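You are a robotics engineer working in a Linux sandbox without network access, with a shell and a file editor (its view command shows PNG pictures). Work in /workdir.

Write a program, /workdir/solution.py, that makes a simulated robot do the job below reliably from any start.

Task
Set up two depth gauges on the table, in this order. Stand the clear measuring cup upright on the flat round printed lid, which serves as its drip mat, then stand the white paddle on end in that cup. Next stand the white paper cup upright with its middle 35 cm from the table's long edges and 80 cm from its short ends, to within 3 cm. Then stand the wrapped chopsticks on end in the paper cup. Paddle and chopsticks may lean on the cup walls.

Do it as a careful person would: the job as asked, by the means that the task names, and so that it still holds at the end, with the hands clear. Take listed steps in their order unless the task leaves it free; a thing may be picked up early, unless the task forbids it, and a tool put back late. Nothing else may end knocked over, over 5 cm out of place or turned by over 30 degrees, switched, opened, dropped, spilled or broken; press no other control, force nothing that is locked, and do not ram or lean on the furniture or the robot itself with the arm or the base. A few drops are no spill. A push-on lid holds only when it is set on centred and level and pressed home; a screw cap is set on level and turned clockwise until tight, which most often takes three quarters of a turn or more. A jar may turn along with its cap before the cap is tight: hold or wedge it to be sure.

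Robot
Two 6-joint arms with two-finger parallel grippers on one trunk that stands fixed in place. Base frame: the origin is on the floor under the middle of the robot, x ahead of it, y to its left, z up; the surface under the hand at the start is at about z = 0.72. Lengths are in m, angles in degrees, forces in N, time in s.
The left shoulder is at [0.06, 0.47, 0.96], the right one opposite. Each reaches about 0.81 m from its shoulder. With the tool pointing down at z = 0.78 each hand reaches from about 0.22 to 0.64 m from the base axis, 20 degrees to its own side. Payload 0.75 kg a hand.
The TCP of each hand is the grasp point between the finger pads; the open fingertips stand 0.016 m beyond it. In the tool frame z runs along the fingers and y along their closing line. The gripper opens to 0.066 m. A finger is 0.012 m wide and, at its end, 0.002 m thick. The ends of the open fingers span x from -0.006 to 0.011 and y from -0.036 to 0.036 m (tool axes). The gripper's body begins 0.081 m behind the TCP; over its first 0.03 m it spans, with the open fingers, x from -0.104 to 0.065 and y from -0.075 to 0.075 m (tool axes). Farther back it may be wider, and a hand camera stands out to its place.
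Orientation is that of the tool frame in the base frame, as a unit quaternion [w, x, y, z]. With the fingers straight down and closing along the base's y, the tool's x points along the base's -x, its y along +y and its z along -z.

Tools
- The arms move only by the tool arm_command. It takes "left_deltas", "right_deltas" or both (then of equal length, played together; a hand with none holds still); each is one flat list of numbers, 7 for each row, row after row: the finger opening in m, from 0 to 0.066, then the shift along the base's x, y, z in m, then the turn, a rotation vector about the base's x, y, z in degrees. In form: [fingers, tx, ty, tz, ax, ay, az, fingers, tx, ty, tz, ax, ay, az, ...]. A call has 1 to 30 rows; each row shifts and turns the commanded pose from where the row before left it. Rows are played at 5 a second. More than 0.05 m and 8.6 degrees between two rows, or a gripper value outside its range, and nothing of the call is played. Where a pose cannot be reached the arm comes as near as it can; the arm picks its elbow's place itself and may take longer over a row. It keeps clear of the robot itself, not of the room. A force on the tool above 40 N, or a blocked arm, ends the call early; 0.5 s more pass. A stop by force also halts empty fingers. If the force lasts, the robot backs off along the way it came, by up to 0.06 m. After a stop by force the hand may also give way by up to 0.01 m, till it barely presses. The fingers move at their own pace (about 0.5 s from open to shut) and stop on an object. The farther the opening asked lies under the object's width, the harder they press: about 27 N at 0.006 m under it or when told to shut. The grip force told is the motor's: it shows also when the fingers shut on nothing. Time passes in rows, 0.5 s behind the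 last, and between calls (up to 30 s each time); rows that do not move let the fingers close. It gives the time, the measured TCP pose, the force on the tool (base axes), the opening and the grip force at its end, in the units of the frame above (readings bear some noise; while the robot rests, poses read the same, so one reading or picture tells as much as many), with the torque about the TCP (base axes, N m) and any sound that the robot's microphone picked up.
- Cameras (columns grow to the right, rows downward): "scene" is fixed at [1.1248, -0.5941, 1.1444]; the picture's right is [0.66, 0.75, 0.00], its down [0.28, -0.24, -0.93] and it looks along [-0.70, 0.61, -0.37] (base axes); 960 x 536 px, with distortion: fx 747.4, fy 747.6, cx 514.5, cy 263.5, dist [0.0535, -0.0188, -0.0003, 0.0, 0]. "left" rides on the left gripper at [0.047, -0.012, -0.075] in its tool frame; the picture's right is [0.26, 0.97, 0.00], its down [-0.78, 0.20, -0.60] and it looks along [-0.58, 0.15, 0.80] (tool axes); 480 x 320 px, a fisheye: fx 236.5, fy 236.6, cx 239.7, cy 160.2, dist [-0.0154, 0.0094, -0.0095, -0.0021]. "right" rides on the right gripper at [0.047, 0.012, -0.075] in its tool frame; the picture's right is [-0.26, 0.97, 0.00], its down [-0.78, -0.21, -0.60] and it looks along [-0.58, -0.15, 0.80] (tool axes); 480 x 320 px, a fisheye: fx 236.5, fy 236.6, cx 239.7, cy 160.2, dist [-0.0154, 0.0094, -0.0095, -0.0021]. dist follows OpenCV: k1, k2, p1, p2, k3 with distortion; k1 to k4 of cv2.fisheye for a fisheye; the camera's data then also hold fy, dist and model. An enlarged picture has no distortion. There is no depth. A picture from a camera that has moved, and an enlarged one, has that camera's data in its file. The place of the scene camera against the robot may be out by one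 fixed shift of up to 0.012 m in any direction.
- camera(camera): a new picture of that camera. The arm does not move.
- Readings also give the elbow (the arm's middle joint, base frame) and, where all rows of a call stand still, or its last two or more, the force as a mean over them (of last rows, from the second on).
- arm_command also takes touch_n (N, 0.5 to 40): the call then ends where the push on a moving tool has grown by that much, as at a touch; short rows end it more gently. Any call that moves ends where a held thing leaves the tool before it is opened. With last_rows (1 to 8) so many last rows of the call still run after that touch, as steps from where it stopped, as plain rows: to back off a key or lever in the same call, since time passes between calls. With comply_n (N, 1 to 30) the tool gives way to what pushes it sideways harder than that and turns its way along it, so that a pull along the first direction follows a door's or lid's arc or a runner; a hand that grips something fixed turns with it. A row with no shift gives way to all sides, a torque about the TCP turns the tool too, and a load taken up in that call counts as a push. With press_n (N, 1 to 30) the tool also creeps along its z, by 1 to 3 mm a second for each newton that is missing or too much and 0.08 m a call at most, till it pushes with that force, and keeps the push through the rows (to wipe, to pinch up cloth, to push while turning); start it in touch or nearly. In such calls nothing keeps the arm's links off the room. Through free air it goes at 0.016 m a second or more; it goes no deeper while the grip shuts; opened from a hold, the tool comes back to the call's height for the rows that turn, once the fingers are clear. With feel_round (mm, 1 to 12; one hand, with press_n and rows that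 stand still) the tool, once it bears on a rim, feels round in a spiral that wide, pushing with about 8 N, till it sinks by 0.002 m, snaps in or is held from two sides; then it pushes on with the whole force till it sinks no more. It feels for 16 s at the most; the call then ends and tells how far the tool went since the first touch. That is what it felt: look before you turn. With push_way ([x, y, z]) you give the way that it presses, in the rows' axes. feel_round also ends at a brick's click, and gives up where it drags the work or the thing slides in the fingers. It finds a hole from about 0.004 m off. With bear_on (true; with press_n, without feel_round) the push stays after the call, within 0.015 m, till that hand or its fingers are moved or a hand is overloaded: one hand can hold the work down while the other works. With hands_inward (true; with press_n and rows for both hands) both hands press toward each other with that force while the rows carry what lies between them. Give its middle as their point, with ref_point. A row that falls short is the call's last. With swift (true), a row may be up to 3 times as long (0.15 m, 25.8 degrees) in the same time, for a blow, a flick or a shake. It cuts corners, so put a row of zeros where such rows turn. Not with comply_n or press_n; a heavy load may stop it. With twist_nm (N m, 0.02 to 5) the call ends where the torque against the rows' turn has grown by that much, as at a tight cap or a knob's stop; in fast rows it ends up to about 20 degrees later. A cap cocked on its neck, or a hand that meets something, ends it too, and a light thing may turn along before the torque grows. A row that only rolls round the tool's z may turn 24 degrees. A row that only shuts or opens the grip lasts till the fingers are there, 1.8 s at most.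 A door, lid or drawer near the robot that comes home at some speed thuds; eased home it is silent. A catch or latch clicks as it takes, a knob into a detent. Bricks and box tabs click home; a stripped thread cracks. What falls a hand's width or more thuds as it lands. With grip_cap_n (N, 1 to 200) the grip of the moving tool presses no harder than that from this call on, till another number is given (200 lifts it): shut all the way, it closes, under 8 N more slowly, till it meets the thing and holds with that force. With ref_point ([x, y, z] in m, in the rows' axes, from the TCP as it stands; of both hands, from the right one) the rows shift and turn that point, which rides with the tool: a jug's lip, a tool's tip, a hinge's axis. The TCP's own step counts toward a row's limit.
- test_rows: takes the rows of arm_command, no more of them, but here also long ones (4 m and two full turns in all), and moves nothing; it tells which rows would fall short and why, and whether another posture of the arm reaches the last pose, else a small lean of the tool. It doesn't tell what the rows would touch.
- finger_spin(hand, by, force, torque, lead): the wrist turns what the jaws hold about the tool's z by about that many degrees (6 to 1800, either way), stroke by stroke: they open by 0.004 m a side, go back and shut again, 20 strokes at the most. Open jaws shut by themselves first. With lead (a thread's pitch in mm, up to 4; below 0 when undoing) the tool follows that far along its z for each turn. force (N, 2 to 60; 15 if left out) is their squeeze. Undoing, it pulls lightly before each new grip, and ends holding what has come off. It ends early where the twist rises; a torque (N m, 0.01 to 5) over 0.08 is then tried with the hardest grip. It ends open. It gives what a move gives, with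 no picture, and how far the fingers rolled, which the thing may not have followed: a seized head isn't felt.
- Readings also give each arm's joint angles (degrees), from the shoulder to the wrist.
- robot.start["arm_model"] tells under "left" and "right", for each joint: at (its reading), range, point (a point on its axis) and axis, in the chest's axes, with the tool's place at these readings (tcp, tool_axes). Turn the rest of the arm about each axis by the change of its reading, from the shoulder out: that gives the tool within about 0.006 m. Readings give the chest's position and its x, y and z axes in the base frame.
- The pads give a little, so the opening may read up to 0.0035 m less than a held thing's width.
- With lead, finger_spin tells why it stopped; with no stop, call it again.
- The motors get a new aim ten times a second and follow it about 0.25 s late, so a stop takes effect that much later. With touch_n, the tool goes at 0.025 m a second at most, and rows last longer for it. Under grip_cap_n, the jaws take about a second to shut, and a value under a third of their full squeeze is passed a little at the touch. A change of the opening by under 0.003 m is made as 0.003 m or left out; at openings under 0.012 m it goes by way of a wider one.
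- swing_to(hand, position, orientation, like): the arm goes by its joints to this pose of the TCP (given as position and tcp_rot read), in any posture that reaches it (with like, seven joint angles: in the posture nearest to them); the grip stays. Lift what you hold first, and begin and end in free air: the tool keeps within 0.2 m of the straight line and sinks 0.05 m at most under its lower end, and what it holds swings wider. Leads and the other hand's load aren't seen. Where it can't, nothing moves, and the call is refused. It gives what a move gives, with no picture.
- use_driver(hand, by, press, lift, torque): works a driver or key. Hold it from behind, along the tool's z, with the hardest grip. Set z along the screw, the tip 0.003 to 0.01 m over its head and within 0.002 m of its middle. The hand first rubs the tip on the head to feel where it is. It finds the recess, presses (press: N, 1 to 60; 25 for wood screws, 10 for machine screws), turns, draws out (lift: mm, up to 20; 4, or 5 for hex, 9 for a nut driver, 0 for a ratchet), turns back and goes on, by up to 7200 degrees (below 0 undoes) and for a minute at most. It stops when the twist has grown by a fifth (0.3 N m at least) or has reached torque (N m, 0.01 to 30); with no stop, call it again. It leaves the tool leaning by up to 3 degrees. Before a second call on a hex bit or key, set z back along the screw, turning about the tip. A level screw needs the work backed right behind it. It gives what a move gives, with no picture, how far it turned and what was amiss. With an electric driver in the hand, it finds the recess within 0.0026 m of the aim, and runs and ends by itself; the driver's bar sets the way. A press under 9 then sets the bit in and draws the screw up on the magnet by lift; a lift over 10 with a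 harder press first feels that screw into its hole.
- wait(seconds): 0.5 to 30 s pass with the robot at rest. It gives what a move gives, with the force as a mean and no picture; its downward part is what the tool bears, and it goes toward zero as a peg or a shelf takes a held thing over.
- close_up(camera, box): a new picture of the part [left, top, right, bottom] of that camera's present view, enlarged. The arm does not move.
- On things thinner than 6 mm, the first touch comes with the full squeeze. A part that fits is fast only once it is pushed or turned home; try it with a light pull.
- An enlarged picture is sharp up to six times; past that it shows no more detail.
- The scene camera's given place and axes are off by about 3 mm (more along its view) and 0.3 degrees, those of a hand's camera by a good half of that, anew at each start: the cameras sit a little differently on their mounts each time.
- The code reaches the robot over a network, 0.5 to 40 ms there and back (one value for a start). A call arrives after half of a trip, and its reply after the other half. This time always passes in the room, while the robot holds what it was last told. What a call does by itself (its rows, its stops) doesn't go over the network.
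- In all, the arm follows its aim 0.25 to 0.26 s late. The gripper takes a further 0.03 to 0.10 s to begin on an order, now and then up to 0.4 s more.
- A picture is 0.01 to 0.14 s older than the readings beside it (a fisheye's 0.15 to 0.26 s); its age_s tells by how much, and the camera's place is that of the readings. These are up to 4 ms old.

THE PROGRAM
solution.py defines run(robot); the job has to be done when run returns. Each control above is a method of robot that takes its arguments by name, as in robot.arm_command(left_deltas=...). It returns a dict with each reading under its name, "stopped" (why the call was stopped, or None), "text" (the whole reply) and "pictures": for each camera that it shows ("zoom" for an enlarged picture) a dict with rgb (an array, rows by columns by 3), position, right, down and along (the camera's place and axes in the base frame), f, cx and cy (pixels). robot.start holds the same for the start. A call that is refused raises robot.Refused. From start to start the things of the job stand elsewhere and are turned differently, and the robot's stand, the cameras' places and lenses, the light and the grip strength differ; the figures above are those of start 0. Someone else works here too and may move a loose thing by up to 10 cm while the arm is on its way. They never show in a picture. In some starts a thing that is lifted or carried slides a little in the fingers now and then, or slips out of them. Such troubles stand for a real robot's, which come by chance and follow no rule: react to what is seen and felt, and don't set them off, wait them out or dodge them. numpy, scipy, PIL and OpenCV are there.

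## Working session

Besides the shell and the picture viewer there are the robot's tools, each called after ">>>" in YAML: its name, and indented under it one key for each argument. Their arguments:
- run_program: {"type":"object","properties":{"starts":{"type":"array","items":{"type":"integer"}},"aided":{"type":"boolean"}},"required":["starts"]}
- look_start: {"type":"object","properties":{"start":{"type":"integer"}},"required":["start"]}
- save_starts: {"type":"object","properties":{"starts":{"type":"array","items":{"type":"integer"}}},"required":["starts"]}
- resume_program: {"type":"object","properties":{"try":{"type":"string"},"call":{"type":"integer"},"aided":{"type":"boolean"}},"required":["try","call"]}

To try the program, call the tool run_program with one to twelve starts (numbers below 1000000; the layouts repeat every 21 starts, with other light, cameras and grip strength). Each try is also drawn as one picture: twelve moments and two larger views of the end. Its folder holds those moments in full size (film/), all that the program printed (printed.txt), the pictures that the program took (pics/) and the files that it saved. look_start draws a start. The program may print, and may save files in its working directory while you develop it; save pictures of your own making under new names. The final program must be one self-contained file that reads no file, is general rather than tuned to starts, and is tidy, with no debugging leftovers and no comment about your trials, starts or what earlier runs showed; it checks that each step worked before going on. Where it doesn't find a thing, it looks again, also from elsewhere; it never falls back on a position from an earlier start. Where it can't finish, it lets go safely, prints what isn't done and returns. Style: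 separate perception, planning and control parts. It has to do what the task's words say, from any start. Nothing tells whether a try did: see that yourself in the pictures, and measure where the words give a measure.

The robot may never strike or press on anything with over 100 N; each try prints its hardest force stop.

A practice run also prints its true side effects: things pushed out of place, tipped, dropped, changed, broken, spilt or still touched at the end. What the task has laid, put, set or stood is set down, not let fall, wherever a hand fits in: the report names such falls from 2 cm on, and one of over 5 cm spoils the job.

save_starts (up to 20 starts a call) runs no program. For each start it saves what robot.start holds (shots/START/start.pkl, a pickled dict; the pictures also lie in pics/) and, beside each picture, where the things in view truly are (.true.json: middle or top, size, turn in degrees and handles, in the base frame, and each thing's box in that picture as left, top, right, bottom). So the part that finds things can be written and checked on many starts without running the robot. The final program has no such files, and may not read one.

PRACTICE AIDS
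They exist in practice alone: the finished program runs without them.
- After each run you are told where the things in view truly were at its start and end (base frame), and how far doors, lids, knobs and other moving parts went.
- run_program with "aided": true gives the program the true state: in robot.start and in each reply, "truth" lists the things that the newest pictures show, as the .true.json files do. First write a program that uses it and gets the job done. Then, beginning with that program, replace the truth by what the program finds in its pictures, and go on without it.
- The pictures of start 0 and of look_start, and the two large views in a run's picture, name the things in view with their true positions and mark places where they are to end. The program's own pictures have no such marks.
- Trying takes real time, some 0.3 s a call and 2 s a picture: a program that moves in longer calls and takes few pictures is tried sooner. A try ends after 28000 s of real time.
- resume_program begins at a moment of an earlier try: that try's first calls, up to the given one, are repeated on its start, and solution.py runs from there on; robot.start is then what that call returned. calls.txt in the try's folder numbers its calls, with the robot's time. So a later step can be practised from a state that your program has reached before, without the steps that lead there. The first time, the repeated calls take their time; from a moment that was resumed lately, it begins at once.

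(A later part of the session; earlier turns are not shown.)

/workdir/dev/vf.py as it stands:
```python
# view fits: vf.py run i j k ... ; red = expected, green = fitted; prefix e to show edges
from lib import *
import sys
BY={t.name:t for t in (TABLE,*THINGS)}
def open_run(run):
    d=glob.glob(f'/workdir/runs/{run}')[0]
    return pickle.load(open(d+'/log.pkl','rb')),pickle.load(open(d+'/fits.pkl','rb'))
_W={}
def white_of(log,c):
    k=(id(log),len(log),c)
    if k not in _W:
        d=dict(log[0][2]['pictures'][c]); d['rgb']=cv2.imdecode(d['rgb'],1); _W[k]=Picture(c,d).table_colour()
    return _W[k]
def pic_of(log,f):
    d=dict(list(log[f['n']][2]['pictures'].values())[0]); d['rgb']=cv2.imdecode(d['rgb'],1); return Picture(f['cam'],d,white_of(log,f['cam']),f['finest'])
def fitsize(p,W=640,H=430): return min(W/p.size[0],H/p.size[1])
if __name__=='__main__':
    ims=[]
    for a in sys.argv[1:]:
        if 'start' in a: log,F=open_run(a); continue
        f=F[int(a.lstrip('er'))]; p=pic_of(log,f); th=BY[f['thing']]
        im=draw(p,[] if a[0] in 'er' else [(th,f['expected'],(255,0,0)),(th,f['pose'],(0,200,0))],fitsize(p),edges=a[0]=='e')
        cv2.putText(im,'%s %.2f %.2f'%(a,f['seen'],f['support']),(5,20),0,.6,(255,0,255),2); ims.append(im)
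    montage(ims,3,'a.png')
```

```bash
cd /workdir && cat parts/f_eyes.py parts/g_plan.py
```

```text
# ======================================================================================
# Perception: looking
# ======================================================================================

class Sight(IntEnum):
    """What a picture says of a thing at its believed place; a higher value overrules."""
    HIDDEN, ABSENT, SEEN = range(3)


class Eyes:
    """Takes pictures and keeps the belief in line with them."""
    FINEST = 1400       # pixels a metre; the outlines are no truer than that
    SUPPORT = 0.6       # the least that a fit needs; one that is unlikely needs more

    def __init__(self, robot, belief):
        self.robot, self.belief = robot, belief
        self.lenses = {name: Picture(name, robot.start["pictures"][name]) for name in CAMERAS}
        self.whites = {name: lens.table_colour() for name, lens in self.lenses.items()}
        self.mounts = {side: np.linalg.inv(belief.hand(side)) @ self.lenses[side].pose
                       for side in SIDES}

    # -- pictures ----------------------------------------------------------------------

    def overview(self, camera):
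        """A whole picture; one from a hand also tells where the table's edges are."""
        data = self.robot.camera(camera=camera)["pictures"][camera]
        picture = Picture(camera, data, self.whites[camera])
        if camera in SIDES:
            expected, spread, slopes = self.belief.expect(picture, TABLE)
            fit = Fit(picture, TABLE, expected, spread, guesses=2500)
            if fit.seen > 0.1 and fit.support > 0.84 and fit.surprise < 25:
                self.belief.absorb(fit, slopes)
        else:
            self.belief.scene = picture
        return picture

    def close_up(self, camera, thing, pose):
        """An enlarged picture of a thing at a pose, or None if that is out of view."""
        lens = self.lenses[camera]
        eye = lens.pose if camera == "scene" else self.belief.hand(camera) @ self.mounts[camera]
        points = moved(np.linalg.inv(eye) @ pose, thing.body)
        pixels, distance = lens.project(points), length(points).mean()
        inside = lens.cells(pixels)[1]
        if inside.mean() < 0.4:
            return None
        margin = 0.035 * lens.focal / distance
        box = [pixels[inside].min(0) - margin, pixels[inside].max(0) + margin]
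        box = np.clip(box, 0, lens.size).astype(int).ravel().tolist()
        zoom = self.robot.close_up(camera=camera, box=box)["pictures"]["zoom"]
        return Picture(camera, zoom, self.whites[camera], self.FINEST * distance)

    # -- things that are about where they are believed to be ---------------------------

    def look(self, things, cameras):
        """Measure things afresh with each camera, and give those that none has seen.
        To a hand's camera, the other things serve as landmarks."""
        belief, sights = self.belief, dict.fromkeys(things, Sight.HIDDEN)
        for camera in cameras:
            picture = self.overview(camera)
            for other in filter(belief.rests, THINGS):
                if camera in SIDES and other not in things:
                    self.measure(picture, other)
            for thing in things:
                sight = self.measure(picture, thing)
                if sight != Sight.SEEN:
                    closer = self.close_up(camera, thing, belief.pose(thing))
                    sight = self.measure(closer, thing) if closer else sight
                sights[thing] = max(sights[thing], sight)
        belief.doubted.update(thing for thing in things if sights[thing] == Sight.ABSENT)
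        return [thing for thing in things if sights[thing] != Sight.SEEN]

    def measure(self, picture, thing, leeway=1):
        """Fit a thing within leeway times its play of where it is believed to be."""
        belief = self.belief
        expected, spread, slopes = belief.expect(picture, thing)
        if picture.cells(picture.project(moved(expected, thing.body)))[1].mean() < 0.25:
            return Sight.HIDDEN
        fit = Fit(picture, thing, expected, spread + leeway ** 2 * belief.play(thing),
                  self._covered(picture, thing, expected), guesses=1000 * leeway ** 2)
        has_moved = fit.surprise_under(spread) > 20
        needed = self.SUPPORT + 0.01 * fit.surprise + has_moved * (0.04 + 0.03 * leeway)
        if fit.seen < 0.3 or fit.support < needed:
            return Sight.ABSENT if fit.seen > 0.4 else Sight.HIDDEN
        if belief.holder[thing] in CUPS:
            belief.lean(thing, belief.holder[thing], belief.camera(picture) @ fit.pose)
        else:
            belief.loosen(thing, has_moved * leeway)
            belief.absorb(fit, slopes)
        belief.doubted.discard(thing)
        return Sight.SEEN

    def _covered(self, picture, thing, expected):
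        """Where cups are in front of a thing, or round it."""
        view = np.linalg.inv(self.belief.camera(picture))
        covered = np.zeros(picture.rgb.shape[:2], np.uint8)
        for cup in filter(self.belief.knows, set(CUPS) - {thing}):
            points = moved(view, self.belief.points(cup))
            if length(points).min() < length(expected[:3, 3]) + 0.03 and points[:, Z].min() > 0:
                cv2.fillConvexPoly(covered, cv2.convexHull(np.int32(picture.project(points))), 1)
        return covered > 0

    # -- things that may be anywhere ---------------------------------------------------

    def search(self, things, camera):
        """Look for things all over the table and widely round their last place."""
        picture = self.overview(camera)
        for thing in things:
            known = self.belief.knows(thing)
            if known and self.measure(picture, thing) == Sight.SEEN:
                continue
            if self.belief.holder.get(thing) not in SIDES and self._find_on_table(picture, thing):
                continue
            if known:
                self._find_nearby(picture, thing)

    def _find_nearby(self, picture, thing):
        belief, holder = self.belief, self.belief.holder[thing]
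        if holder not in CUPS:
            self.measure(picture, thing, leeway=3)
            return
        pose = belief.pose(thing)
        for angle in (30, -30, 60, -60, 90, -90, 120, -120, 150, -150, 180, 0):
            belief.lean(thing, holder, turn(Z, angle * DEG) @ pose)
            if self.measure(picture, thing) == Sight.SEEN:
                return

    def _find_on_table(self, picture, thing):
        belief, camera = self.belief, self.belief.camera(picture)
        alike = [other for other in set(THINGS) - belief.doubted
                 if other.is_round == thing.is_round and {other, thing} != {LID, MEASURING_CUP}]
        poses = [belief.grounded(thing, pose)
                 for pose in scan_table(picture, camera, belief.pose(TABLE), thing)
                 if all(belief.distance(other, pose[:3, 3]) > 0.04 for other in alike)]
        slide, swivel = (0.007, 0) if thing.is_round else (0.015, 4)
        for pose in poses[:3]:
            closer = self.close_up(picture.camera, thing, pose) or picture
            expected = np.linalg.inv(belief.camera(closer)) @ pose
            fit = Fit(closer, thing, expected, scatter([slide, 0.007, 0.004], [1, 1, swivel]),
                      self._covered(closer, thing, expected))
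            if fit.seen > 0.6 and fit.support > self.SUPPORT and closer.tint(thing, fit.pose) > 0.3:
                belief.assume(thing, pose)
                belief.loosen(thing, leeway=3)
                belief.absorb(fit, belief.expect(closer, thing)[2])
                belief.doubted.discard(thing)
                return True
        return False


# ======================================================================================
# Planning: where things may be held, and where they may be put
# ======================================================================================

FINGERTIP = 0.016   # beyond the TCP
HOVER = 0.06        # of an empty hand over its grasp
CARRY = 0.03        # of a held thing over what it is lifted from or put on

# TCP poses in a thing's frame as the fingers come down (reach) and once shut (hold).
Grasps = namedtuple("Grasps", "reach hold opening cost")
# Poses of a thing in the frame of the base that is to bear it, and the way down to them.
Seats = namedtuple("Seats", "base poses cost descent")
Move = namedtuple("Move", "side thing seats reach hold opening cost")


def rim_grasps(cup):
    """The cups are too wide for the gripper, so it pinches their wall."""
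    azimuth, flip, tilt = grid(np.arange(0, 360, 15), [0, 180], np.arange(-45, 46, 15))
    z = cup.height - 0.008
    hold = (turn(Z, azimuth * DEG) @ shift(y=cup.radius_at(z) - 0.001, z=z) @ turn(X, -cup.slope)
            @ turn(Z, flip * DEG) @ turn(Y, np.pi - tilt * DEG))
    return Grasps(hold, hold, np.full(len(hold), cup.opening), (tilt / 40) ** 2)


def stick_grasps(stations, tilts, best_tilt, most_skew):
    """Fingertip grasps across a lying stick, at stations (x, facing, cost). Fingers that
    come down askew turn the stick into line as they shut, which adds to the reach."""
    station, tilt, skew, roll = grid(range(len(stations)), tilts,
                                     range(-most_skew, most_skew + 1, 12), [0, -7, 7])
    x, facing, cost = np.array(stations)[station].T
    place = shift(x=x) @ turn(Z, facing * DEG)
    fingers = (shift(z=0.006 * np.abs(np.sin(tilt * DEG))) @ turn(Y, np.pi - tilt * DEG)
               @ shift(z=-FINGERTIP))
    return Grasps(place @ turn(Z, skew * DEG) @ turn(X, roll * DEG) @ fingers, place @ fingers,
                  Stick.opening + 0.018 * (skew / 48) ** 2,
                  cost + ((tilt - best_tilt) / 30) ** 2 + np.abs(skew) / 10 + np.abs(roll) / 3)


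def standing_grasps(thing):
    """Grasps by which a thing can be stood up. A stick points into the hand camera's view."""
    if thing.is_round:
        return rim_grasps(thing)
    x = thing.half_length - 0.03
    stations = [(-x, 0, 0)] + [(x, 180, 1)] * thing.reversible
    return stick_grasps(stations, range(0, 41, 10), best_tilt=20, most_skew=24)


def shifting_grasps(thing):
    """Grasps by which a thing can be put elsewhere on the table."""
    if thing.is_round:
        return rim_grasps(thing)
    places = [-0.09, -0.04, 0.01] + [0.05, 0.09] * thing.reversible
    stations = [(x, facing, (x / 0.08) ** 2) for x in places for facing in (0, 180)]
    return stick_grasps(stations, (-45, -35, -25, -15, 0, 15, 25, 35, 45), best_tilt=0, most_skew=48)


def cup_seats(base):
    poses = shift(z=base.height) @ turn(Z, np.arange(0, 360, 15) * DEG)
    return Seats(base, poses, np.zeros(len(poses)), CARRY)


def stick_seats(stick, cup):
    """A stick is let go leaning almost on the rim, so that it cannot knock the cup over."""
    poses = stick.leaning_poses(cup, wall_gap=0.012, rim_gap=0.008)
    return Seats(cup, poses, np.zeros(len(poses)), cup.height - cup.floor + CARRY)


# ======================================================================================
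# Planning: postures, paths and the choice of a move
# ======================================================================================

def corners(box):
    return np.transpose(grid(*np.transpose(box)))


def gap(points, box):
    """The least distance of points from a box, which is given by two corners."""
    low, high = np.float32(box)
    outside = np.maximum(np.maximum(low - points, points - high), 0)
    return np.sqrt(np.einsum("...i,...i", outside, outside).min(-1, initial=1))


class Planner:
    """Chooses among grasps, seats and paths by their cost; what can't be done costs inf."""
    FINGERS = [((-0.008, -0.028, -0.02), (0.012, 0.028, 0.016)),
               ((-0.02, -0.05, -0.081), (0.025, 0.05, -0.02))]
    HAND = [((-0.025, -0.075, -0.14), (0.065, 0.075, -0.075)),
            ((-0.104, -0.035, -0.15), (0.0, 0.035, -0.081)),
            ((-0.04, -0.04, -0.23), (0.04, 0.04, -0.14))]
    FOREARM = ((-0.035, -0.035, 0.0), (0.035, 0.035, 0.3))
    ROBOT_BODY = [((-0.2, -0.6, 0.77), (0.16, 0.6, 0.84)),
                  ((-0.15, -0.04, 0.84), (0.03, 0.04, 2.0)),
                  ((0.0, 0.4, 0.84), (0.13, 0.54, 1.0)),
                  ((0.0, -0.54, 0.84), (0.13, -0.4, 1.0))]
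    LEAST_ROOM = 0.008
    RELAY_COST = 2.5
    RESERVE = np.array([3, 3, 19, 3, 6, 5]) * DEG   # of each joint's range, for corrections

    def __init__(self, belief):
        self.belief = belief
        self.random = np.random.default_rng(0)
        self.whim = 0   # a random cost, so that what has failed is tried in another way

    # -- postures ----------------------------------------------------------------------

    def strain(self, side, joints, spare=RESERVE / 3):
        """The cost of postures by their nearness to limits and singularities."""
        linkage = self.belief.linkages[side]
        low, high = linkage.limits.copy()
        low[2], low[4], high[4] = linkage.crank + 10 * DEG, 7 * DEG, 113 * DEG
        margin = np.nan_to_num(np.minimum(joints - low, high - joints), nan=-1)
        cost = (1.5 * np.exp((self.RESERVE - margin) / (6 * DEG)).sum(-1)
                + (joints[..., 3] / (130 * DEG)) ** 2 + (joints[..., 5] / (250 * DEG)) ** 2)
        return np.where((margin > spare).all(-1), cost, np.inf)

    def room(self, side, joints, handled=None):
        """The least gap round the arm and its load. A thing that is being handled is no
        obstacle, and the fingers may then touch the table."""
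        belief, load = self.belief, self.belief.load(side)
        hand = belief.hand(side, joints)
        points = self._things_but(handled or load)
        if not handled:
            points = np.vstack([points, self._arm_points(other_side(side))])
        points = points[length(points - belief.linkages[side].base) < 0.95]
        near = np.float32(moved(np.linalg.inv(hand), points))
        gaps = [gap(near, box) for box in self.FINGERS + self.HAND]
        elbow = belief.linkages[side].frames(joints)[1]
        gaps.append(gap(moved(np.linalg.inv(elbow), points), self.FOREARM))
        own = [corners(box) for box in self.HAND + ([] if handled else self.FINGERS)]
        if load and not handled:
            grasp = belief.grasp(load)
            gaps.append(gap(moved(grasp, near), (load.body.min(0), load.body.max(0))))
            own.append(moved(np.linalg.inv(grasp), load.body))
        own = np.float32(moved(hand, np.vstack(own)))
        gaps += [gap(own, box) for box in self.ROBOT_BODY] + [own[..., Z].min(-1) - TABLE_Z]
        return np.min(gaps, axis=0)

    def headroom(self, thing):
        """How far a held thing's lowest point is above the table, or above a thing there."""
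        foot = lowest(self.belief.points(thing))
        others = self._things_but(thing)
        return foot[Z] - others[length((others - foot)[:, :2]) < 0.05, Z].max(initial=TABLE_Z)

    def _things_but(self, spared):
        """Points all over the other things, but for a stick that rides in a carried cup."""
        holder = self.belief.holder
        return np.vstack([np.empty((0, 3))] + [
            self.belief.points(thing) for thing in filter(self.belief.knows, THINGS)
            if thing is not spared and not holder.get(holder[thing])])

    def _arm_points(self, side):
        _, elbow, wrist, tcp = self.belief.linkages[side].frames(self.belief.joints[side])
        return np.vstack([np.linspace(elbow[:3, 3], wrist[:3, 3], 6)]
                         + [moved(tcp, corners(box)) for box in self.FINGERS + self.HAND])

    def _effort(self, side, thing, poses, rise):
        """The cost of handling a thing at TCP poses, coming straight down on them."""
        joints = self.belief.joints_for(side, poses)
        above = self.belief.joints_for(side, shift(z=max(rise, HOVER)) @ poses)
        cost = (self.strain(side, joints) + self.strain(side, above)) / 2
        able = np.isfinite(cost)
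        room = self.room(side, joints[able], thing) - self.LEAST_ROOM
        swing = np.abs(joints - above)[able].max(-1)
        cost[able] += np.where(room > 0, 3 * np.exp(-np.abs(room) / 0.012), np.inf) + swing ** 2
        return cost

    # -- paths -------------------------------------------------------------------------

    def posture(self, side, pose):
        joints = self.belief.joints_for(side, pose)
        if not np.isfinite(self.strain(side, joints, spare=0)).all():
            raise Setback(f"the {side} hand does not reach there")
        return joints

    def line(self, side, pose):
        """Joint waypoints that take the TCP straight to a pose."""
        start = self.belief.hand(side)
        step = step_between(start, pose)
        shares = np.linspace(0, 1, 2 + int(length(step[:3]) / 0.02))[1:, None]
        return self.posture(side, start @ nudge(shares * step))

    def route(self, side, pose, tries=160):
        """Joint waypoints of a short, clear way to a pose; a load is not raised needlessly."""
        belief, load = self.belief, self.belief.load(side)
        start, goal = belief.joints[side], self.posture(side, pose)
        random = self.random
        shares = np.sort(np.clip(random.uniform(-0.2, 1.2, (tries, 2, 1)), 0, 1), axis=1)
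        detours = random.normal([0, 0, 1], 1, (tries, 1, 3)) + random.normal(0, 0.3, (tries, 2, 3))
        detours *= np.linspace(0, 0.4, tries)[:, None, None] ** 2
        vias = belief.joints_for(side, shift(*np.moveaxis(detours, -1, 0))
                                 @ belief.hand(side, start + shares * (goal - start)))
        ways = np.array([[start, *via, goal] for via in [(start, goal), *vias[
            np.isfinite(self.strain(side, vias)).all(1)]]])
        legs = np.diff(ways, axis=1)
        samples = ways[:, :-1, None] + legs[:, :, None] * np.linspace(0, 1, 14)[:, None]
        room = self.room(side, samples)
        burden = 1 + 30 * np.exp(-room / 0.012)
        if load:
            poses = belief.hand(side, samples) @ np.linalg.inv(belief.grasp(load))
            burden += 20 * (moved(poses, load.body)[..., Z].min(-1) - TABLE_Z)
        cost = np.sum(burden.mean(-1) * length(legs * [1, 1, 0.7, 0.3, 0.4, 0.2]), axis=1)
        needed = min(0.018, room[0, 0, 0], room[0, -1, -1]) - 0.003
        cost[room.min((1, 2)) < needed] = np.inf
        if not np.isfinite(cost.min()):
            raise Setback(f"there is no clear way for the {side} hand")
        return ways[cost.argmin(), 1:]

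    # -- moves -------------------------------------------------------------------------

    def final_seats(self, thing, base):
        """Where a thing is to end. A stick leans away from the work that is yet to come."""
        if thing.is_round:
            return cup_seats(base)
        seats = stick_seats(thing, base)
        if base is not PAPER_CUP:
            tops = self.belief.pose(base) @ seats.poses @ shift(x=-thing.half_length)
            for place in (TABLE, PAPER_CUP):
                distances = np.array([self.belief.distance(place, top[:3, 3]) for top in tops])
                seats.cost[:] += 5 * np.exp(-(distances / 0.14) ** 2)
        return seats

    def free_seats(self, thing, around):
        """Free places on the table near a point. The chopsticks, which may have to wait
        for the paper cup, keep off its place."""
        table, taken = self.belief.pose(TABLE), self._things_but(thing)
        if thing is CHOPSTICKS:
            taken = np.vstack([taken, moved(table, PAPER_CUP.body)])
        offsets = np.linspace(-0.16, 0.16, 5)
        x, y, yaw = grid(around[X] + offsets, around[Y] + offsets, np.arange(0, 360, 30) * DEG)
        poses = shift(x, y, TABLE_Z) @ turn(Z, yaw)
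        room = gap(moved(np.linalg.inv(poses), taken), (thing.body.min(0), thing.body.max(0)))
        bare = self.belief.is_bare(moved(poses, thing.body)).all(-1)
        cost = 2 * np.exp(-room / 0.04) + 1.5 * ~bare
        poses = np.linalg.inv(table) @ poses
        inside = TABLE.half_size - np.abs(moved(poses, thing.body)[..., :2])
        free = (room > 0.03) & (inside.min((1, 2)) > 0.05)
        return Seats(TABLE, poses[free], cost[free], CARRY)

    def _seat_costs(self, side, thing, seats, holds):
        """A row for each seat and a column for each hold."""
        poses = (self.belief.pose(seats.base) @ seats.poses)[:, None] @ holds
        return self._effort(side, thing, poses, seats.descent) + seats.cost[:, None]

    def _move_costs(self, side, thing, origins, grasps, seats):
        """A row for each pose that the thing comes from and a column for each grasp."""
        cost = self._effort(side, thing, origins[:, None] @ grasps.reach, HOVER) + grasps.cost
        useful = np.isfinite(cost).any(0)
        holds, which = np.unique(grasps.hold[useful], axis=0, return_inverse=True)
        cost[:, useful] += self._seat_costs(side, thing, seats, holds).min(0, initial=np.inf)[which]
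        return cost

    def _sweep_costs(self, thing, grasps):
        """The cost of brushing other things as the shutting fingers turn a thing."""
        before = self.belief.points(thing)[::2]
        after = moved(self.belief.pose(thing) @ grasps.reach @ np.linalg.inv(grasps.hold),
                      thing.body[::2])
        room = KDTree(self._things_but(thing)).query(np.linspace(before, after, 4))[0].min((0, 2))
        return 6.0 * (room < min(0.015, 0.9 * room.max()))

    def _best_move(self, thing, grasps, seats):
        origin = self.belief.pose(thing)[None]
        cost = np.vstack([self._move_costs(side, thing, origin, grasps, seats) for side in SIDES])
        cost += self._sweep_costs(thing, grasps) + self.whim * self.random.random(cost.shape)
        side, best = np.unravel_index(cost.argmin(), cost.shape)
        return Move(SIDES[side], thing, seats,
                    grasps.reach[best], grasps.hold[best], grasps.opening[best], cost.min())

    def next_move(self, thing, base):
        """The move that seats a thing on its base or, where that is awkward or out of
        reach, the one that lays it where either hand can take it on from."""
        grasps, seats = standing_grasps(thing), self.final_seats(thing, base)
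        move = self._best_move(thing, grasps, seats)
        if move.cost > 1.5 * self.RELAY_COST:
            relays = self._relay_seats(thing, grasps, seats)
            relay = self._best_move(thing, shifting_grasps(thing), relays)
            move = relay if relay.cost < move.cost else move
        if not np.isfinite(move.cost):
            raise Setback(f"neither hand can bring the {thing.name} to the {base.name}")
        return move

    def _relay_seats(self, thing, grasps, seats):
        """Free places between the arms, each with the cost of the move on from there."""
        relays = self.free_seats(thing, around=(0.42, 0.0))
        origins = self.belief.pose(TABLE) @ relays.poses
        square = np.isclose(grasps.reach, grasps.hold).all((1, 2))
        grasps = Grasps(*(part[square] for part in grasps))
        onward = [self._move_costs(side, thing, origins, grasps, seats) for side in SIDES]
        cost = relays.cost + np.min(onward, axis=(0, 2)) + self.RELAY_COST
        good = np.argsort(cost)[:100]
        return relays._replace(poses=relays.poses[good], cost=cost[good])

    def best_seat(self, side, seats):
        """The seat that suits the way a thing really lies in the hand."""
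        thing = self.belief.load(side)
        grasp = self.belief.grasp(thing)
        cost = self._seat_costs(side, thing, seats, grasp[None])[:, 0]
        joints = self.belief.joints_for(side, self.belief.pose(seats.base) @ seats.poses @ grasp)
        cost += 0.3 * np.nan_to_num(length(joints - self.belief.joints[side]))
        cost += self.whim * self.random.random(cost.shape)
        if not np.isfinite(cost).any():
            raise Setback(f"this grasp can't bring the {thing.name} to the {seats.base.name}")
        return seats.poses[cost.argmin()]
```

```bash
cd /workdir && cat parts/h_arm.py parts/i_job.py
```

```text
# ======================================================================================
# Control
# ======================================================================================

class Arm:
    """Plays joint paths on a soft arm whose joints trail their command by some play."""
    OPEN = 0.066
    BRISK, GENTLE = 0.032, 0.012    # metres a row
    PLAY = np.array([0.17, 1.0, 0.33, 0.25, 0.25, 0.3]) * DEG
    TOUCH_STEP = 0.003

    def __init__(self, robot, belief, planner, side):
        self.robot, self.belief, self.planner, self.side = robot, belief, planner, side
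        self.linkage = belief.linkages[side]
        self.lead = np.zeros(6)
        self.opening = self.width = self.grip_width = self.OPEN
        self.upthrust = self.drag = 0.0     # upward force read now, and in free sinking

    @property
    def joints(self):
        return self.belief.joints[self.side]

    @property
    def pose(self):
        return self.belief.hand(self.side)

    # -- motions -----------------------------------------------------------------------

    def travel(self, pose):
        """Go to a pose by a clear way."""
        self._follow(self.planner.route(self.side, pose), self.BRISK)

    def glide(self, pose, within=np.inf):
        """Go straight to a pose, and make up for how far off it the arm comes to rest."""
        for _ in range(3):
            self._follow(self.planner.line(self.side, pose), self.GENTLE)
            error = step_between(self.pose, pose)
            if max(length(error[:3]), 0.15 * length(error[3:])) < within:
                break

    def rise(self, height):
        self.glide(shift(z=height) @ self.pose, within=height / 4)

    def touch_down(self, pose, overshoot):
        """Sink to a pose, and a little past it at most, in small steps till the hand stalls.
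        Friction stalls it too, so an early stall counts only if a push is felt or it recurs."""
        self.glide(shift(z=0.007) @ pose, within=0.003)
        stalls, height = 0, self.pose[Z, 3] - pose[Z, 3]
        for _ in range(8):
            if height < -overshoot:
                break
            self.glide(shift(z=height - self.TOUCH_STEP) @ pose)
            before, height = height, self.pose[Z, 3] - pose[Z, 3]
            stalls = stalls + 1 if before - height < self.TOUCH_STEP / 2 else 0
            push = self.upthrust - self.drag
            if push > 7 or stalls + (push > 2 or height < 0.005 - overshoot) >= 2:
                break

    def set_fingers(self, opening):
        self.opening = opening
        self._send(np.zeros((2, 6)))
        self.grip_width = self.width

    def release(self):
        load = self.belief.load(self.side)
        if load:
            self.belief.let_go(load)
        self.set_fingers(max(self.opening, (load or Cup).opening))

    # -- rows --------------------------------------------------------------------------

    def _follow(self, waypoints, pace):
        """Go through joint waypoints, taking up a joint's play wherever it turns round."""
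        start, height = self.joints, self.pose[Z, 3]
        aims = [start + self.lead]
        for here, there in zip([start, *waypoints], waypoints):
            moving = np.abs(there - here) > 0.06 * DEG
            self.lead = np.where(moving, np.sign(there - here) * self.PLAY, self.lead)
            aims += [here + self.lead, there + self.lead]
        self._send(self._rows(np.array(aims), pace))
        self.lead = np.where(np.abs(self.joints - start) > 0.5 * DEG, self.lead,
                             np.clip(aims[-1] - self.joints, -self.PLAY, self.PLAY))
        if self.pose[Z, 3] < height - 0.018:
            self.drag = max(self.upthrust, 4.0)

    def _rows(self, aims, pace):
        """Shifts and turns that lead through the joint aims, easing in and out."""
        fine = np.vstack([np.linspace(a, b, 12) for a, b in zip(aims, aims[1:])])
        steps = self._steps(fine)
        sizes = np.max([length(steps[:, :3]), 0.25 * length(steps[:, 3:]),
                        0.22 * np.abs(np.diff(fine, axis=0)).max(1)], axis=0)
        covered = np.r_[0, np.cumsum(sizes)]
        count = int(covered[-1] / pace) + 3
        speeds = np.minimum(3, 1 + np.minimum(np.arange(count), np.arange(count)[::-1]))
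        marks = np.r_[0, np.cumsum(speeds)] / speeds.sum() * covered[-1]
        return self._steps(np.transpose([np.interp(marks, covered, joint) for joint in fine.T]))

    def _steps(self, joints):
        poses = self.linkage.tcp(joints)
        turns = Rotation.from_matrix(poses[1:, :3, :3] @ np.swapaxes(poses[:-1, :3, :3], 1, 2))
        return np.c_[np.diff(poses[:, :3, 3], axis=0), turns.as_rotvec()]

    def _send(self, steps):
        """Play the steps and a last still row, so that pictures show the arm at rest."""
        steps = np.vstack([steps, np.zeros(6)])
        rows = np.c_[np.full(len(steps), self.opening), steps[:, :3], steps[:, 3:] / DEG]
        for first in range(0, len(rows), 30):
            deltas = {f"{self.side}_deltas": rows[first:first + 30].ravel().tolist()}
            try:
                self._heed(self.robot.arm_command(**deltas))
            except self.robot.Refused as refusal:
                raise Setback(f"a move was refused: {refusal}") from refusal

    def _heed(self, reply):
        self.belief.note_readings(reply)
        self.width = reply[f"{self.side}_gripper_width"]
        self.upthrust = reply[f"{self.side}_contact_force"][Z]
        load, stopped = self.belief.load(self.side), reply["stopped"] or ""
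        if stopped:
            self.lead = np.zeros(6)
        if load and ("left the tool" in stopped or self.width < 0.3 * self.grip_width):
            self.belief.let_go(load)
            raise Setback(f"the {load.name} slipped out of the fingers")
        if stopped:
            raise Setback(f"the {self.side} arm {stopped}")


# ======================================================================================
# The job
# ======================================================================================

Step = namedtuple("Step", "base words")


class Job:
    """Puts each thing on its base, checking by sight and starting over after a setback."""
    STEPS = {MEASURING_CUP: Step(LID, "upright on the lid"),
             PADDLE: Step(MEASURING_CUP, "on end in the measuring cup"),
             PAPER_CUP: Step(TABLE, "upright in the middle of the table"),
             CHOPSTICKS: Step(PAPER_CUP, "on end in the paper cup")}
    ATTEMPTS = 9
    # How far off its mark a cup may stand when it has just been set down, and later on.
    SLACK, LATER_SLACK = 0.013, 0.018
    # Places of the left hand (x, y, z, turn) that overlook the table; it rests at the first.
    LOOKOUTS = ((0.32, 0.55, 1.1, 0), (0.36, 0.40, 1.0, -50), (0.44, 0.60, 0.98, 25),
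                (0.30, 0.22, 1.03, -20), (0.45, 0.30, 1.0, -110))

    def __init__(self, robot):
        self.belief = Belief(robot.start)
        self.eyes = Eyes(robot, self.belief)
        self.planner = Planner(self.belief)
        self.arms = {side: Arm(robot, self.belief, self.planner, side) for side in SIDES}
        self.to_do = list(self.STEPS)

    # -- steps -------------------------------------------------------------------------

    def run(self):
        """Always work at the first open step, so that one that comes undone is done again."""
        attempts = Counter()
        self.take_stock()
        while self.to_do and attempts[self.to_do[0]] < self.ATTEMPTS:
            attempts[self.to_do[0]] += 1
            self.attempt(self.to_do[0])
            self.take_stock()
            if not self.to_do:      # it has to hold with the hands clear, too
                self.free_hands()
                self.take_stock()
        self.free_hands()
        for thing in self.to_do:
            print(f"Not done: the {thing.name} {self.STEPS[thing].words}.")

    def attempt(self, thing):
        base = self.STEPS[thing].base
        try:
            self.require(thing, base)
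            move = self.planner.next_move(thing, base)
            self.pick(move)
            self.deliver(move)
            self.planner.whim = 0
        except Setback as setback:
            print(f"Setback: {setback}.")
            self.planner.whim += 0.5
            self.free_hands()

    def take_stock(self):
        self.survey()
        self.locate()
        self.to_do = [thing for thing in self.STEPS if not self.is_seated(thing)]

    def is_seated(self, thing):
        belief, base = self.belief, self.STEPS[thing].base
        if {thing, base} & belief.doubted:
            return False
        if base in CUPS:
            return belief.holder[thing] is base
        slack = self.SLACK if thing in self.to_do else self.LATER_SLACK
        return belief.rests(thing) and belief.distance(base, belief.pose(thing)[:3, 3]) < slack

    # -- looking -----------------------------------------------------------------------

    def overlook(self, side, lookout=0):
        x, y, z, yaw = self.LOOKOUTS[lookout]
        mirror = 1 if side == "left" else -1
        pose = shift(x, y * mirror, z) @ turn(Z, yaw * mirror * DEG) @ turn(Y, np.pi)
        if length(step_between(self.arms[side].pose, pose)) > 0.1:
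            self.arms[side].travel(pose)

    def survey(self):
        """See the table's edges from several sides, which also shows the arms' errors."""
        for lookouts in ((1, 2, 0), (4, 3, 2, 0)):
            if self.belief.sigmas(TABLE)[:2].max() > 0.008:
                for side in self.tour(lookouts):
                    self.eyes.overview(side)

    def tour(self, lookouts):
        """Take the empty hands from lookout to lookout; yields the one that has arrived."""
        for lookout, side in product(lookouts, SIDES):
            if not self.belief.load(side):
                with suppress(Setback):
                    self.overlook(side, lookout)
                yield side

    def locate(self):
        """Check on all things. Search for those that are not where they were believed to
        be, from other places if need be."""
        unseen = list(filter(self.belief.knows, THINGS))
        for camera in CAMERAS:
            unseen = unseen and self.eyes.look(unseen, [camera])
        cameras = chain(CAMERAS, self.tour((3, 4, 1, 2, 0)))
        while self.belief.doubted and (camera := next(cameras, None)):
            self.eyes.search([thing for thing in THINGS if thing in self.belief.doubted], camera)

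    def require(self, *things):
        for thing in things:
            if thing in self.belief.doubted:
                raise Setback(f"lost sight of the {thing.name}")

    def confirm(self, side, thing):
        """Insist on seeing a thing where it is believed to be."""
        self.belief.doubted.add(thing)
        self.eyes.look([thing], [side, "scene"])
        self.require(thing)

    def watch_load(self, side, base=TABLE):
        """See how a thing lies in the fingers now, and that its base is still in place."""
        belief, thing = self.belief, self.belief.load(side)
        belief.loosen(thing, leeway=0.3)
        self.eyes.look([thing] if base is TABLE else [thing, base], [side, "scene"])
        for camera in (side, "scene"):
            if thing in belief.doubted:
                self.eyes.search([thing], camera)
        self.require(base)
        if base in CUPS:
            self.require(thing)
            if not self.is_seated(base):
                raise Setback(f"the {base.name} is no longer in its place")

    # -- handling ----------------------------------------------------------------------

    def pick(self, move):
        side, thing, arm, belief = move.side, move.thing, self.arms[move.side], self.belief

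        def aim(height=0.0):
            return shift(z=height) @ belief.pose(thing) @ move.reach

        self.overlook(other_side(side))
        arm.travel(aim(HOVER))
        self.confirm(side, thing)
        arm.glide(aim(0.035 if thing.is_round else 0.025), within=0.004)
        self.confirm(side, thing)
        arm.opening = move.opening
        if thing.is_round:
            arm.glide(aim(), within=0.002)
        else:
            arm.touch_down(aim(), overshoot=0.007)
        arm.set_fingers(0)
        if not thing.grip_widths[0] < arm.width < thing.grip_widths[1]:
            raise Setback(f"the fingers have missed the {thing.name}")
        depth = (belief.holder[thing] or TABLE).height
        belief.assume(thing, arm.pose @ np.linalg.inv(move.hold), holder=side)
        arm.rise(depth + CARRY)
        self.watch_load(side)

    def deliver(self, move):
        """Seat the held thing. After a setback, keep hold of it and aim anew, unless its
        base is lost or an earlier step has come undone."""
        for retries in (2, 1, 0):
            try:
                return self.place(move.side, move.seats)
            except Setback as setback:
                if not (retries and self.belief.load(move.side)):
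                    raise
                self.lift_clear(move.side)
                self.take_stock()
                if self.to_do[0] is not move.thing or move.seats.base in self.belief.doubted:
                    raise
                print(f"Setback: {setback}.")
                self.planner.whim += 0.5

    def place(self, side, seats):
        belief, arm, thing, base = self.belief, self.arms[side], self.belief.load(side), seats.base
        seat = self.planner.best_seat(side, seats)

        def aim(height=0.0):
            return shift(z=height) @ belief.pose(base) @ seat @ belief.grasp(thing)

        arm.travel(aim(seats.descent))
        self.watch_load(side, base)
        arm.glide(aim(seats.descent - 0.012), within=0.004)
        self.watch_load(side, base)
        if base in CUPS:
            arm.glide(aim(), within=0.004)
            self.eyes.look([base], [side, "scene"])
            self.require(base)
            if belief.cup_under(thing) is not base:
                raise Setback(f"the {base.name} is no longer under the {thing.name}")
        else:
            arm.touch_down(aim(), overshoot=0.002)
        arm.release()
        arm.rise(max(HOVER, seats.descent))
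        arm.set_fingers(Arm.OPEN)
        self.eyes.look([thing], [side])

    def lift_clear(self, side):
        """Raise a load till it is clear of what lies under it."""
        height = CARRY - self.planner.headroom(self.belief.load(side))
        if height > 0.01:
            self.arms[side].rise(height)

    def put_down(self, side):
        """Set a load down on a free place or, failing that, on what is right under it."""
        arm, thing = self.arms[side], self.belief.load(side)
        with suppress(Setback):
            self.lift_clear(side)
            self.place(side, self.planner.free_seats(thing, self.belief.pose(thing)[:2, 3]))
        if self.belief.load(side):
            with suppress(Setback):
                arm.touch_down(shift(z=-self.planner.headroom(thing)) @ arm.pose, overshoot=0.002)

    def free_hands(self):
        """Let go safely of what is held, and take the hands away."""
        for side, arm in self.arms.items():
            if self.belief.load(side):
                self.put_down(side)
            with suppress(Setback):
                if arm.opening < Arm.OPEN:
                    arm.release()
                if arm.opening < Arm.OPEN or self.planner.room(side, arm.joints) < 0.02:
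                    arm.rise(HOVER)
            arm.opening = Arm.OPEN
            with suppress(Setback):
                self.overlook(side)


def run(robot):
    Job(robot).run()
```

```bash
cd /workdir; ls dev runs; cat dev/tr.sh dev/moves.py dev/logwrap.py dev/build.sh dev/ed.py
```

```text
dev:
a.png
an1.py
an2.py
an3.py
an4.py
an5.py
b.png
bench.py
build.sh
common.py
deck.py
e1.py
e2.py
e3.py
ed.py
exp1.py
exp2.py
exp3.py
geo.py
kin.py
lag.py
lay.py
lib.py
logwrap.py
m0.png
m1.png
m2.png
m3.png
moves.py
o1.txt
o2.txt
replay.py
t_cal.py
t_lay.py
t_plan.py
t_refit.py
t_scan.py
t_table.py
t_table2.py
t_tint.py
t_white.py
tr.sh
vb.py
vf.py

runs:
003_start0
004_start0
004_start6
005_start0
005_start6
005_start7
006_start6
006_start7
007_start0
007_start6
008_start0
009_start101
009_start102
009_start103
010_start104
010_start105
010_start106
010_start107
010_start108
010_start109
010_start110
010_start111
011_start107
011_start108
011_start112
011_start113
012_start112
012_start114
012_start115
012_start116
012_start117
012_start118
#!/bin/bash
# tr.sh run t0 t1 [pattern]
awk -v a=$2 -v b=$3 '$1>=a && $1<=b' /workdir/runs/*$1/trace.txt | grep -E "${4:-.}" | sed -E 's/seen //; s/sup //; s/ drag -?[0-9]+//; s/ +/ /g; s/OK at \[[^]]*\]/OK/' | cut -c1-150
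# list true motions of things over calls (aided runs)
from vf import *
log,F=open_run('*'+sys.argv[1]); last={}; t=0
a,b=(float(x) for x in sys.argv[2:4]) if len(sys.argv)>2 else (0,1e9)
for i,(n,kw,r) in enumerate(log):
    t=r.get('t',t)
    for x in r.get('truth',[]):
        if x['name'] in NAMES and 'centre' in x:
            c=np.array(x['centre']); o=last.get(x['name'])
            if o is not None and length(c-o[0])>.0015 and a<=t<=b: print('%.0f #%d(since #%d)'%(t,i,o[1]),x['name'][-10:],x['centre'],'d',np.round((c-o[0])*1000).astype(int),'tilt',x.get('tilt'),'yaw',x.get('yaw'))
            last[x['name']]=(c,i)


# ---- development only ----
import pickle as _pk, time as _time, traceback as _tb
_LOG=[]; _TXT=[]; _NOW={'t':0,'truth':{}, 'n':0}
_NAMES={'measuring cup':MEASURING_CUP,'paper cup':PAPER_CUP,'moulded cup lid':LID,'mixing paddle':PADDLE,'wrapped chopsticks':CHOPSTICKS,'first drawing table':TABLE}
_MM=np.array([1000]*3+[1/DEG]*3)
def _f(v,d=1): return '['+' '.join('%.*f'%(d,x) for x in np.ravel(v))+']'
def _say(*a): _TXT.append('%6.1f #%d '%(_NOW['t'],_NOW['n'])+' '.join(map(str,a)))
def _pack(r):
    r=dict(r); r['pictures']={c:{**d,'rgb':cv2.imencode('.png',np.asarray(d['rgb']))[1]} for c,d in r.get('pictures',{}).items()}; return r
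class _Rec:
    def __init__(s,robot): s._r=robot; s.start=robot.start; s.Refused=robot.Refused; s._note('start',{},robot.start)
    def _note(s,n,kw,r):
        _LOG.append((n,kw,_pack(r))); _NOW['t']=r.get('t',_NOW['t']); _NOW['n']=len(_LOG)-1
        for t in r.get('truth',[]):
            if t['name'] in _NAMES: _NOW['truth'][_NAMES[t['name']]]=t
        if r.get('stopped') or r.get('heard'): _say('!!!',r.get('stopped'),r.get('heard'))
    def __getattr__(s,n):
        def call(**kw):
            r=getattr(s._r,n)(**kw); s._note(n,kw,r); return r
        return call
def _err(B,th):
    t=_NOW['truth'].get(th)
    if not B.knows(th): return ''
    P=B.pose(th); c=(P@shift(z=th.height/2))[:3,3]
    o='at '+_f(c,3)
    if th is not TABLE and not th.is_round: o+=' yaw %.0f elev %.1f'%(heading(P[:3,0])/DEG,np.arcsin(P[2,0])/DEG)
    if t: o+=' err '+_f((c-t.get('centre',t.get('top')))*1000)+' tilt %.1f/%s'%(np.arccos(min(1,P[2,2]))/DEG,t.get('tilt'))
    return o
_FITS=[]
def _wrap(cls,name,after=None,before=None):
    f=getattr(cls,name)
    def g(*a,**k):
        if before: before(*a,**k)
        t=_time.process_time(); r=f(*a,**k); _NOW['dt']=_time.process_time()-t
        if after: after(r,*a,**k)
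        return r
    setattr(cls,name,g)
def _pic(r,s,camera,data,white=None,finest_focal=np.inf): s.n=_NOW['n']; s.finest=finest_focal
_wrap(Picture,'__init__',_pic)
def _fit(r,s,picture,thing,expected,spread,covered=False,guesses=1000):
    if guesses<=200: return
    s.thing=thing; _NOW['fit']=s
    _FITS.append(dict(n=picture.n,cam=picture.camera,finest=picture.finest,thing=thing.name,expected=expected,spread=spread,covered=np.packbits(s.hidden),pose=s.pose,seen=s.seen,support=s.support,surprise=s.surprise,ok=False,held=getattr(_NOW['job'].belief.holder.get(thing),'name',_NOW['job'].belief.holder.get(thing))))
    _say('   fit%d %s%s %-6s seen %.2f sup %.2f sur %.0f tint %.2f'%(len(_FITS)-1,picture.camera[0],'w' if picture.lens else 'z',thing.name[:6],s.seen,s.support,s.surprise,0 if thing is TABLE else picture.tint(thing,s.pose)),_f(s.step*_MM,0))
_wrap(Fit,'__init__',_fit)
def _abs(r,B,fit,slopes): _FITS[-1]['ok']=True; _TXT[-1]+=' OK '+_err(B,fit.thing)+(' sd '+_f(B.sigmas(TABLE)[:2]*1000,0) if fit.thing is TABLE else '')
_wrap(Belief,'absorb',_abs)
def _loo(r,B,th,leeway=1):
    if leeway and _tb.extract_stack()[-3].name=='measure': _TXT[-1]+=' LOOSE'
_wrap(Belief,'loosen',_loo)
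def _lean(r,B,th,cup,pose):
    if _tb.extract_stack()[-3].name=='measure': _TXT[-1]+=' INCUP '+_err(B,th)
_wrap(Belief,'lean',_lean)
def _fol(r,A,w,pace):
    B=A.belief; q=B.joints[A.side]; H=B.hand(A.side); G=B.hand(A.side,w[-1]); last=_LOG[-1][2]
    _say(' move',A.side[0],'to',_f(G[:3,3],3),'q',_f(q/DEG,0),'off',_f((H[:3,3]-G[:3,3])*1000),'%.1fdeg'%(length(step_between(G,H)[3:])/DEG),'F',_f(last.get(A.side+'_contact_force',[0]),0),'w %.4f'%A.width,'drag %.0f'%A.drag)
_wrap(Arm,'_follow',_fol)
_wrap(Arm,'set_fingers',lambda r,A,o,**k:_say(' fingers',A.side[0],o,'->',A.width,_LOG[-1][2].get(A.side+'_grip_force')))
def _nm(m,P,thing,base):
    T=P.belief.pose(thing)@m.reach
    _say('PLAN',m.side,thing.name,'->',m.seats.base.name,'(relay)' if len(m.seats.poses)==100 else '','hold',_f(m.hold[:3,3],3),'z',_f(T[:3,2],2),'skew',_f(step_between(m.hold,m.reach)[3:]/DEG,0),'cost %.1f'%m.cost,'%.1fs'%_NOW['dt'])
_wrap(Planner,'next_move',_nm)
for _n in ('pick','place','locate','free_hands','lift_clear','put_down'): _wrap(Job,_n,before=lambda *a,_n=_n,**k:_say(_n.upper()))
_wrap(Eyes,'search',lambda r,E,th,c:_say('SEARCH',c,[t.name for t in th],'missing',[t.name for t in E.belief.doubted],'%.1fs'%_NOW['dt']))
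_wrap(Job,'take_stock',lambda r,J:_say('TODO',[t.name for t in J.to_do]))
_wrap(Job,'__init__',lambda r,J,robot:_NOW.update(job=J))
_print=print
def print(*a): _say('PRINT',*a); _print('%.0f'%_NOW['t'],*a)
_run=run
def run(robot):
    try: _run(_Rec(robot))
    except Exception: print(_tb.format_exc()[-900:])
    finally:
        B=_NOW['job'].belief
        for th in (TABLE,*THINGS): _say('END',th.name,_err(B,th))
        for s in SIDES: _say(s,'offset',_f(B.mean[B.at[s,'offset']]/DEG),'base',_f(B.mean[B.at[s,'base']]*1000),'mount',_f(B.mean[B.at[s,'mount']]*_MM))
        _say('scene',_f(B.mean[B.at['scene']]*_MM),'cpu %.0f'%_time.process_time())
        open('trace.txt','w').write('\n'.join(_TXT)+'\n'); _pk.dump(_FITS,open('fits.pkl','wb')); _pk.dump(_LOG,open('log.pkl','wb'))
#!/bin/bash
cd /workdir
if [ "$1" = final ]; then cat parts/*.py > solution.py; else cat parts/*.py dev/logwrap.py $1 > solution.py; fi
python3 -c "import ast;ast.parse(open('/workdir/solution.py').read())" && wc -l solution.py
def sub(path,a,b):
    import glob
    path=glob.glob('/workdir/parts/%s_*.py'%path)[0] if len(path)==1 else path
    s=open(path).read(); assert s.count(a)==1,(path,a,s.count(a)); open(path,'w').write(s.replace(a,b))
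def cut(path,a,b,new):
    import glob
    path=glob.glob('/workdir/parts/%s_*.py'%path)[0] if len(path)==1 else path
    s=open(path).read(); assert s.count(a)==1,(path,a,s.count(a)); i=s.index(a); j=s.index(b,i+1) if b else len(s); open(path,'w').write(s[:i]+new+s[j:])
```

```bash
cd /workdir/dev && cat ../runs/012_start114/printed.txt; ./tr.sh 012_start114 262 300 | cut -c1-220
```

```text
127 Setback: the paddle slipped out of the fingers.
265 Setback: the chopsticks slipped out of the fingers.
295 Setback: the fingers have missed the chopsticks.
327 Setback: the fingers have missed the chopsticks.
359 Setback: the fingers have missed the chopsticks.
392 Setback: the fingers have missed the chopsticks.
425 Setback: the fingers have missed the chopsticks.
 264.9 #170 !!! stopped in row 6 (left hand): the held thing left the tool; the commanded pose is now the measured one None
 264.9 #170 PRINT Setback: the chopsticks slipped out of the fingers.
 264.9 #170 FREE_HANDS
 266.3 #171 fingers l 0.028 -> 0.0279 0.0
 268.6 #172 move l to [0.246 0.112 0.941] q [-58 21 87 -10 86 -147] off [0.6 0.2 -3.8] 0.4deg F [0 1 -8] w 0.0279
 274.1 #173 move l to [0.320 0.550 1.100] q [18 -14 96 -2 100 20] off [1.7 -0.5 7.2] 2.4deg F [13 3 7] w 0.0660
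 274.1 #173 LOCATE
 274.1 #174 fit183 sw paper 0.91 0.86 sur 0 tint 0.38 [0 0 0 0 0 0] OK err [2.1 -2.1 -0.3] tilt 0.0/0
 274.1 #174 fit184 sw lid 0.71 0.97 sur 0 tint 0.17 [0 0 0 0 0 0] OK err [-0.1 -1.2 1.2] tilt 0.0/0
 274.1 #174 fit185 sw measur 1.00 0.84 sur 0 tint 1.00 [1 -1 -0 -0 0 -0] OK err [0.7 -0.8 0.7] tilt 0.0/0
 274.1 #174 fit186 sw paddle 0.40 1.00 sur 0 tint 0.83 [-0 -0 1 12 0 1] INCUP at [0.676 -0.268 0.825] yaw 78 elev -58.3 err [4.8 -2.9 0.4] tilt 121.7/
 274.1 #174 fit187 sw chopst 1.00 0.97 sur 8 tint 1.00 [23 -25 -0 -0 0 -5] OK yaw 92 elev 0.0 err [0.4 -4.3 0.4] tilt 0.0/0
 274.1 #174 TODO ['chopsticks']
 274.1 #174 PLAN right chopsticks -> paper cup hold [-0.083 0.000 0.017] z [-0.02 0.50 -0.87] skew [0 -0 0] cost 2.5 0.0s
 274.1 #174 PICK
 282.7 #176 move r to [0.254 0.124 0.797] q [68 52 67 20 35 -39] off [0.8 -5.2 -19.0] 1.8deg F [-6 -19 5] w 0.0660
 282.7 #177 fit188 rw table 0.28 0.71 sur 2 tint 0.00 [0 -1 2 -1 -0 -0]
 282.7 #177 fit189 rw chopst 0.97 0.84 sur 2 tint 1.00 [2 4 -3 0 0 -2] OK yaw 91 elev 0.0 err [-1.0 -2.7 0.0] tilt 0.0/0
 282.7 #178 fit190 sw chopst 0.99 0.91 sur 0 tint 1.00 [0 -1 -0 0 0 1] OK yaw 92 elev 0.0 err [-0.8 -2.6 -0.0] tilt 0.0/0
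 285.8 #179 move r to [0.251 0.125 0.761] q [69 53 68 20 31 -38] off [2.5 -1.9 7.2] 0.5deg F [3 5 5] w 0.0660
 287.3 #180 move r to [0.252 0.125 0.761] q [69 53 67 20 31 -38] off [0.9 -1.4 2.2] 0.4deg F [-5 -12 5] w 0.0660
 287.3 #181 fit191 rw table 0.27 0.81 sur 1 tint 0.00 [0 -0 3 -0 -0 0]
 287.3 #181 fit192 rw chopst 0.96 0.87 sur 0 tint 1.00 [-0 1 -1 -0 0 -0] OK yaw 92 elev 0.0 err [-0.9 -2.5 -0.0] tilt 0.0/0
 287.3 #182 fit193 sw chopst 0.99 0.91 sur 0 tint 1.00 [-0 -0 -0 0 -0 1] OK yaw 92 elev 0.0 err [-0.8 -2.5 -0.1] tilt 0.0/0
 289.6 #183 move r to [0.252 0.126 0.743] q [69 53 67 19 31 -37] off [1.2 0.2 21.2] 0.3deg F [-4 -8 3] w 0.0438
 290.6 #184 move r to [0.252 0.126 0.743] q [69 54 67 19 31 -37] off [0.8 -0.6 17.4] 0.3deg F [-5 -11 6] w 0.0438
 291.3 #185 move r to [0.252 0.126 0.743] q [69 54 67 19 31 -37] off [0.8 -0.6 17.4] 0.3deg F [-4 -12 6] w 0.0438
 292.6 #186 move r to [0.252 0.126 0.758] q [69 54 67 19 31 -37] off [0.8 -0.6 2.9] 0.3deg F [-4 -11 5] w 0.0438
 293.9 #187 move r to [0.252 0.126 0.758] q [69 54 67 19 31 -37] off [0.8 -0.6 3.0] 0.3deg F [-4 -12 6] w 0.0438
 295.3 #188 fingers r 0 -> 0.0 20.3
 295.3 #188 PRINT Setback: the fingers have missed the chopsticks.
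 295.3 #188 FREE_HANDS
 296.6 #189 fingers r 0.028 -> 0.0279 0.0
 299.1 #190 move r to [0.250 0.126 0.819] q [69 48 66 16 38 -34] off [1.0 -1.7 -5.4] 1.2deg F [-2 -3 -9] w 0.0279
```

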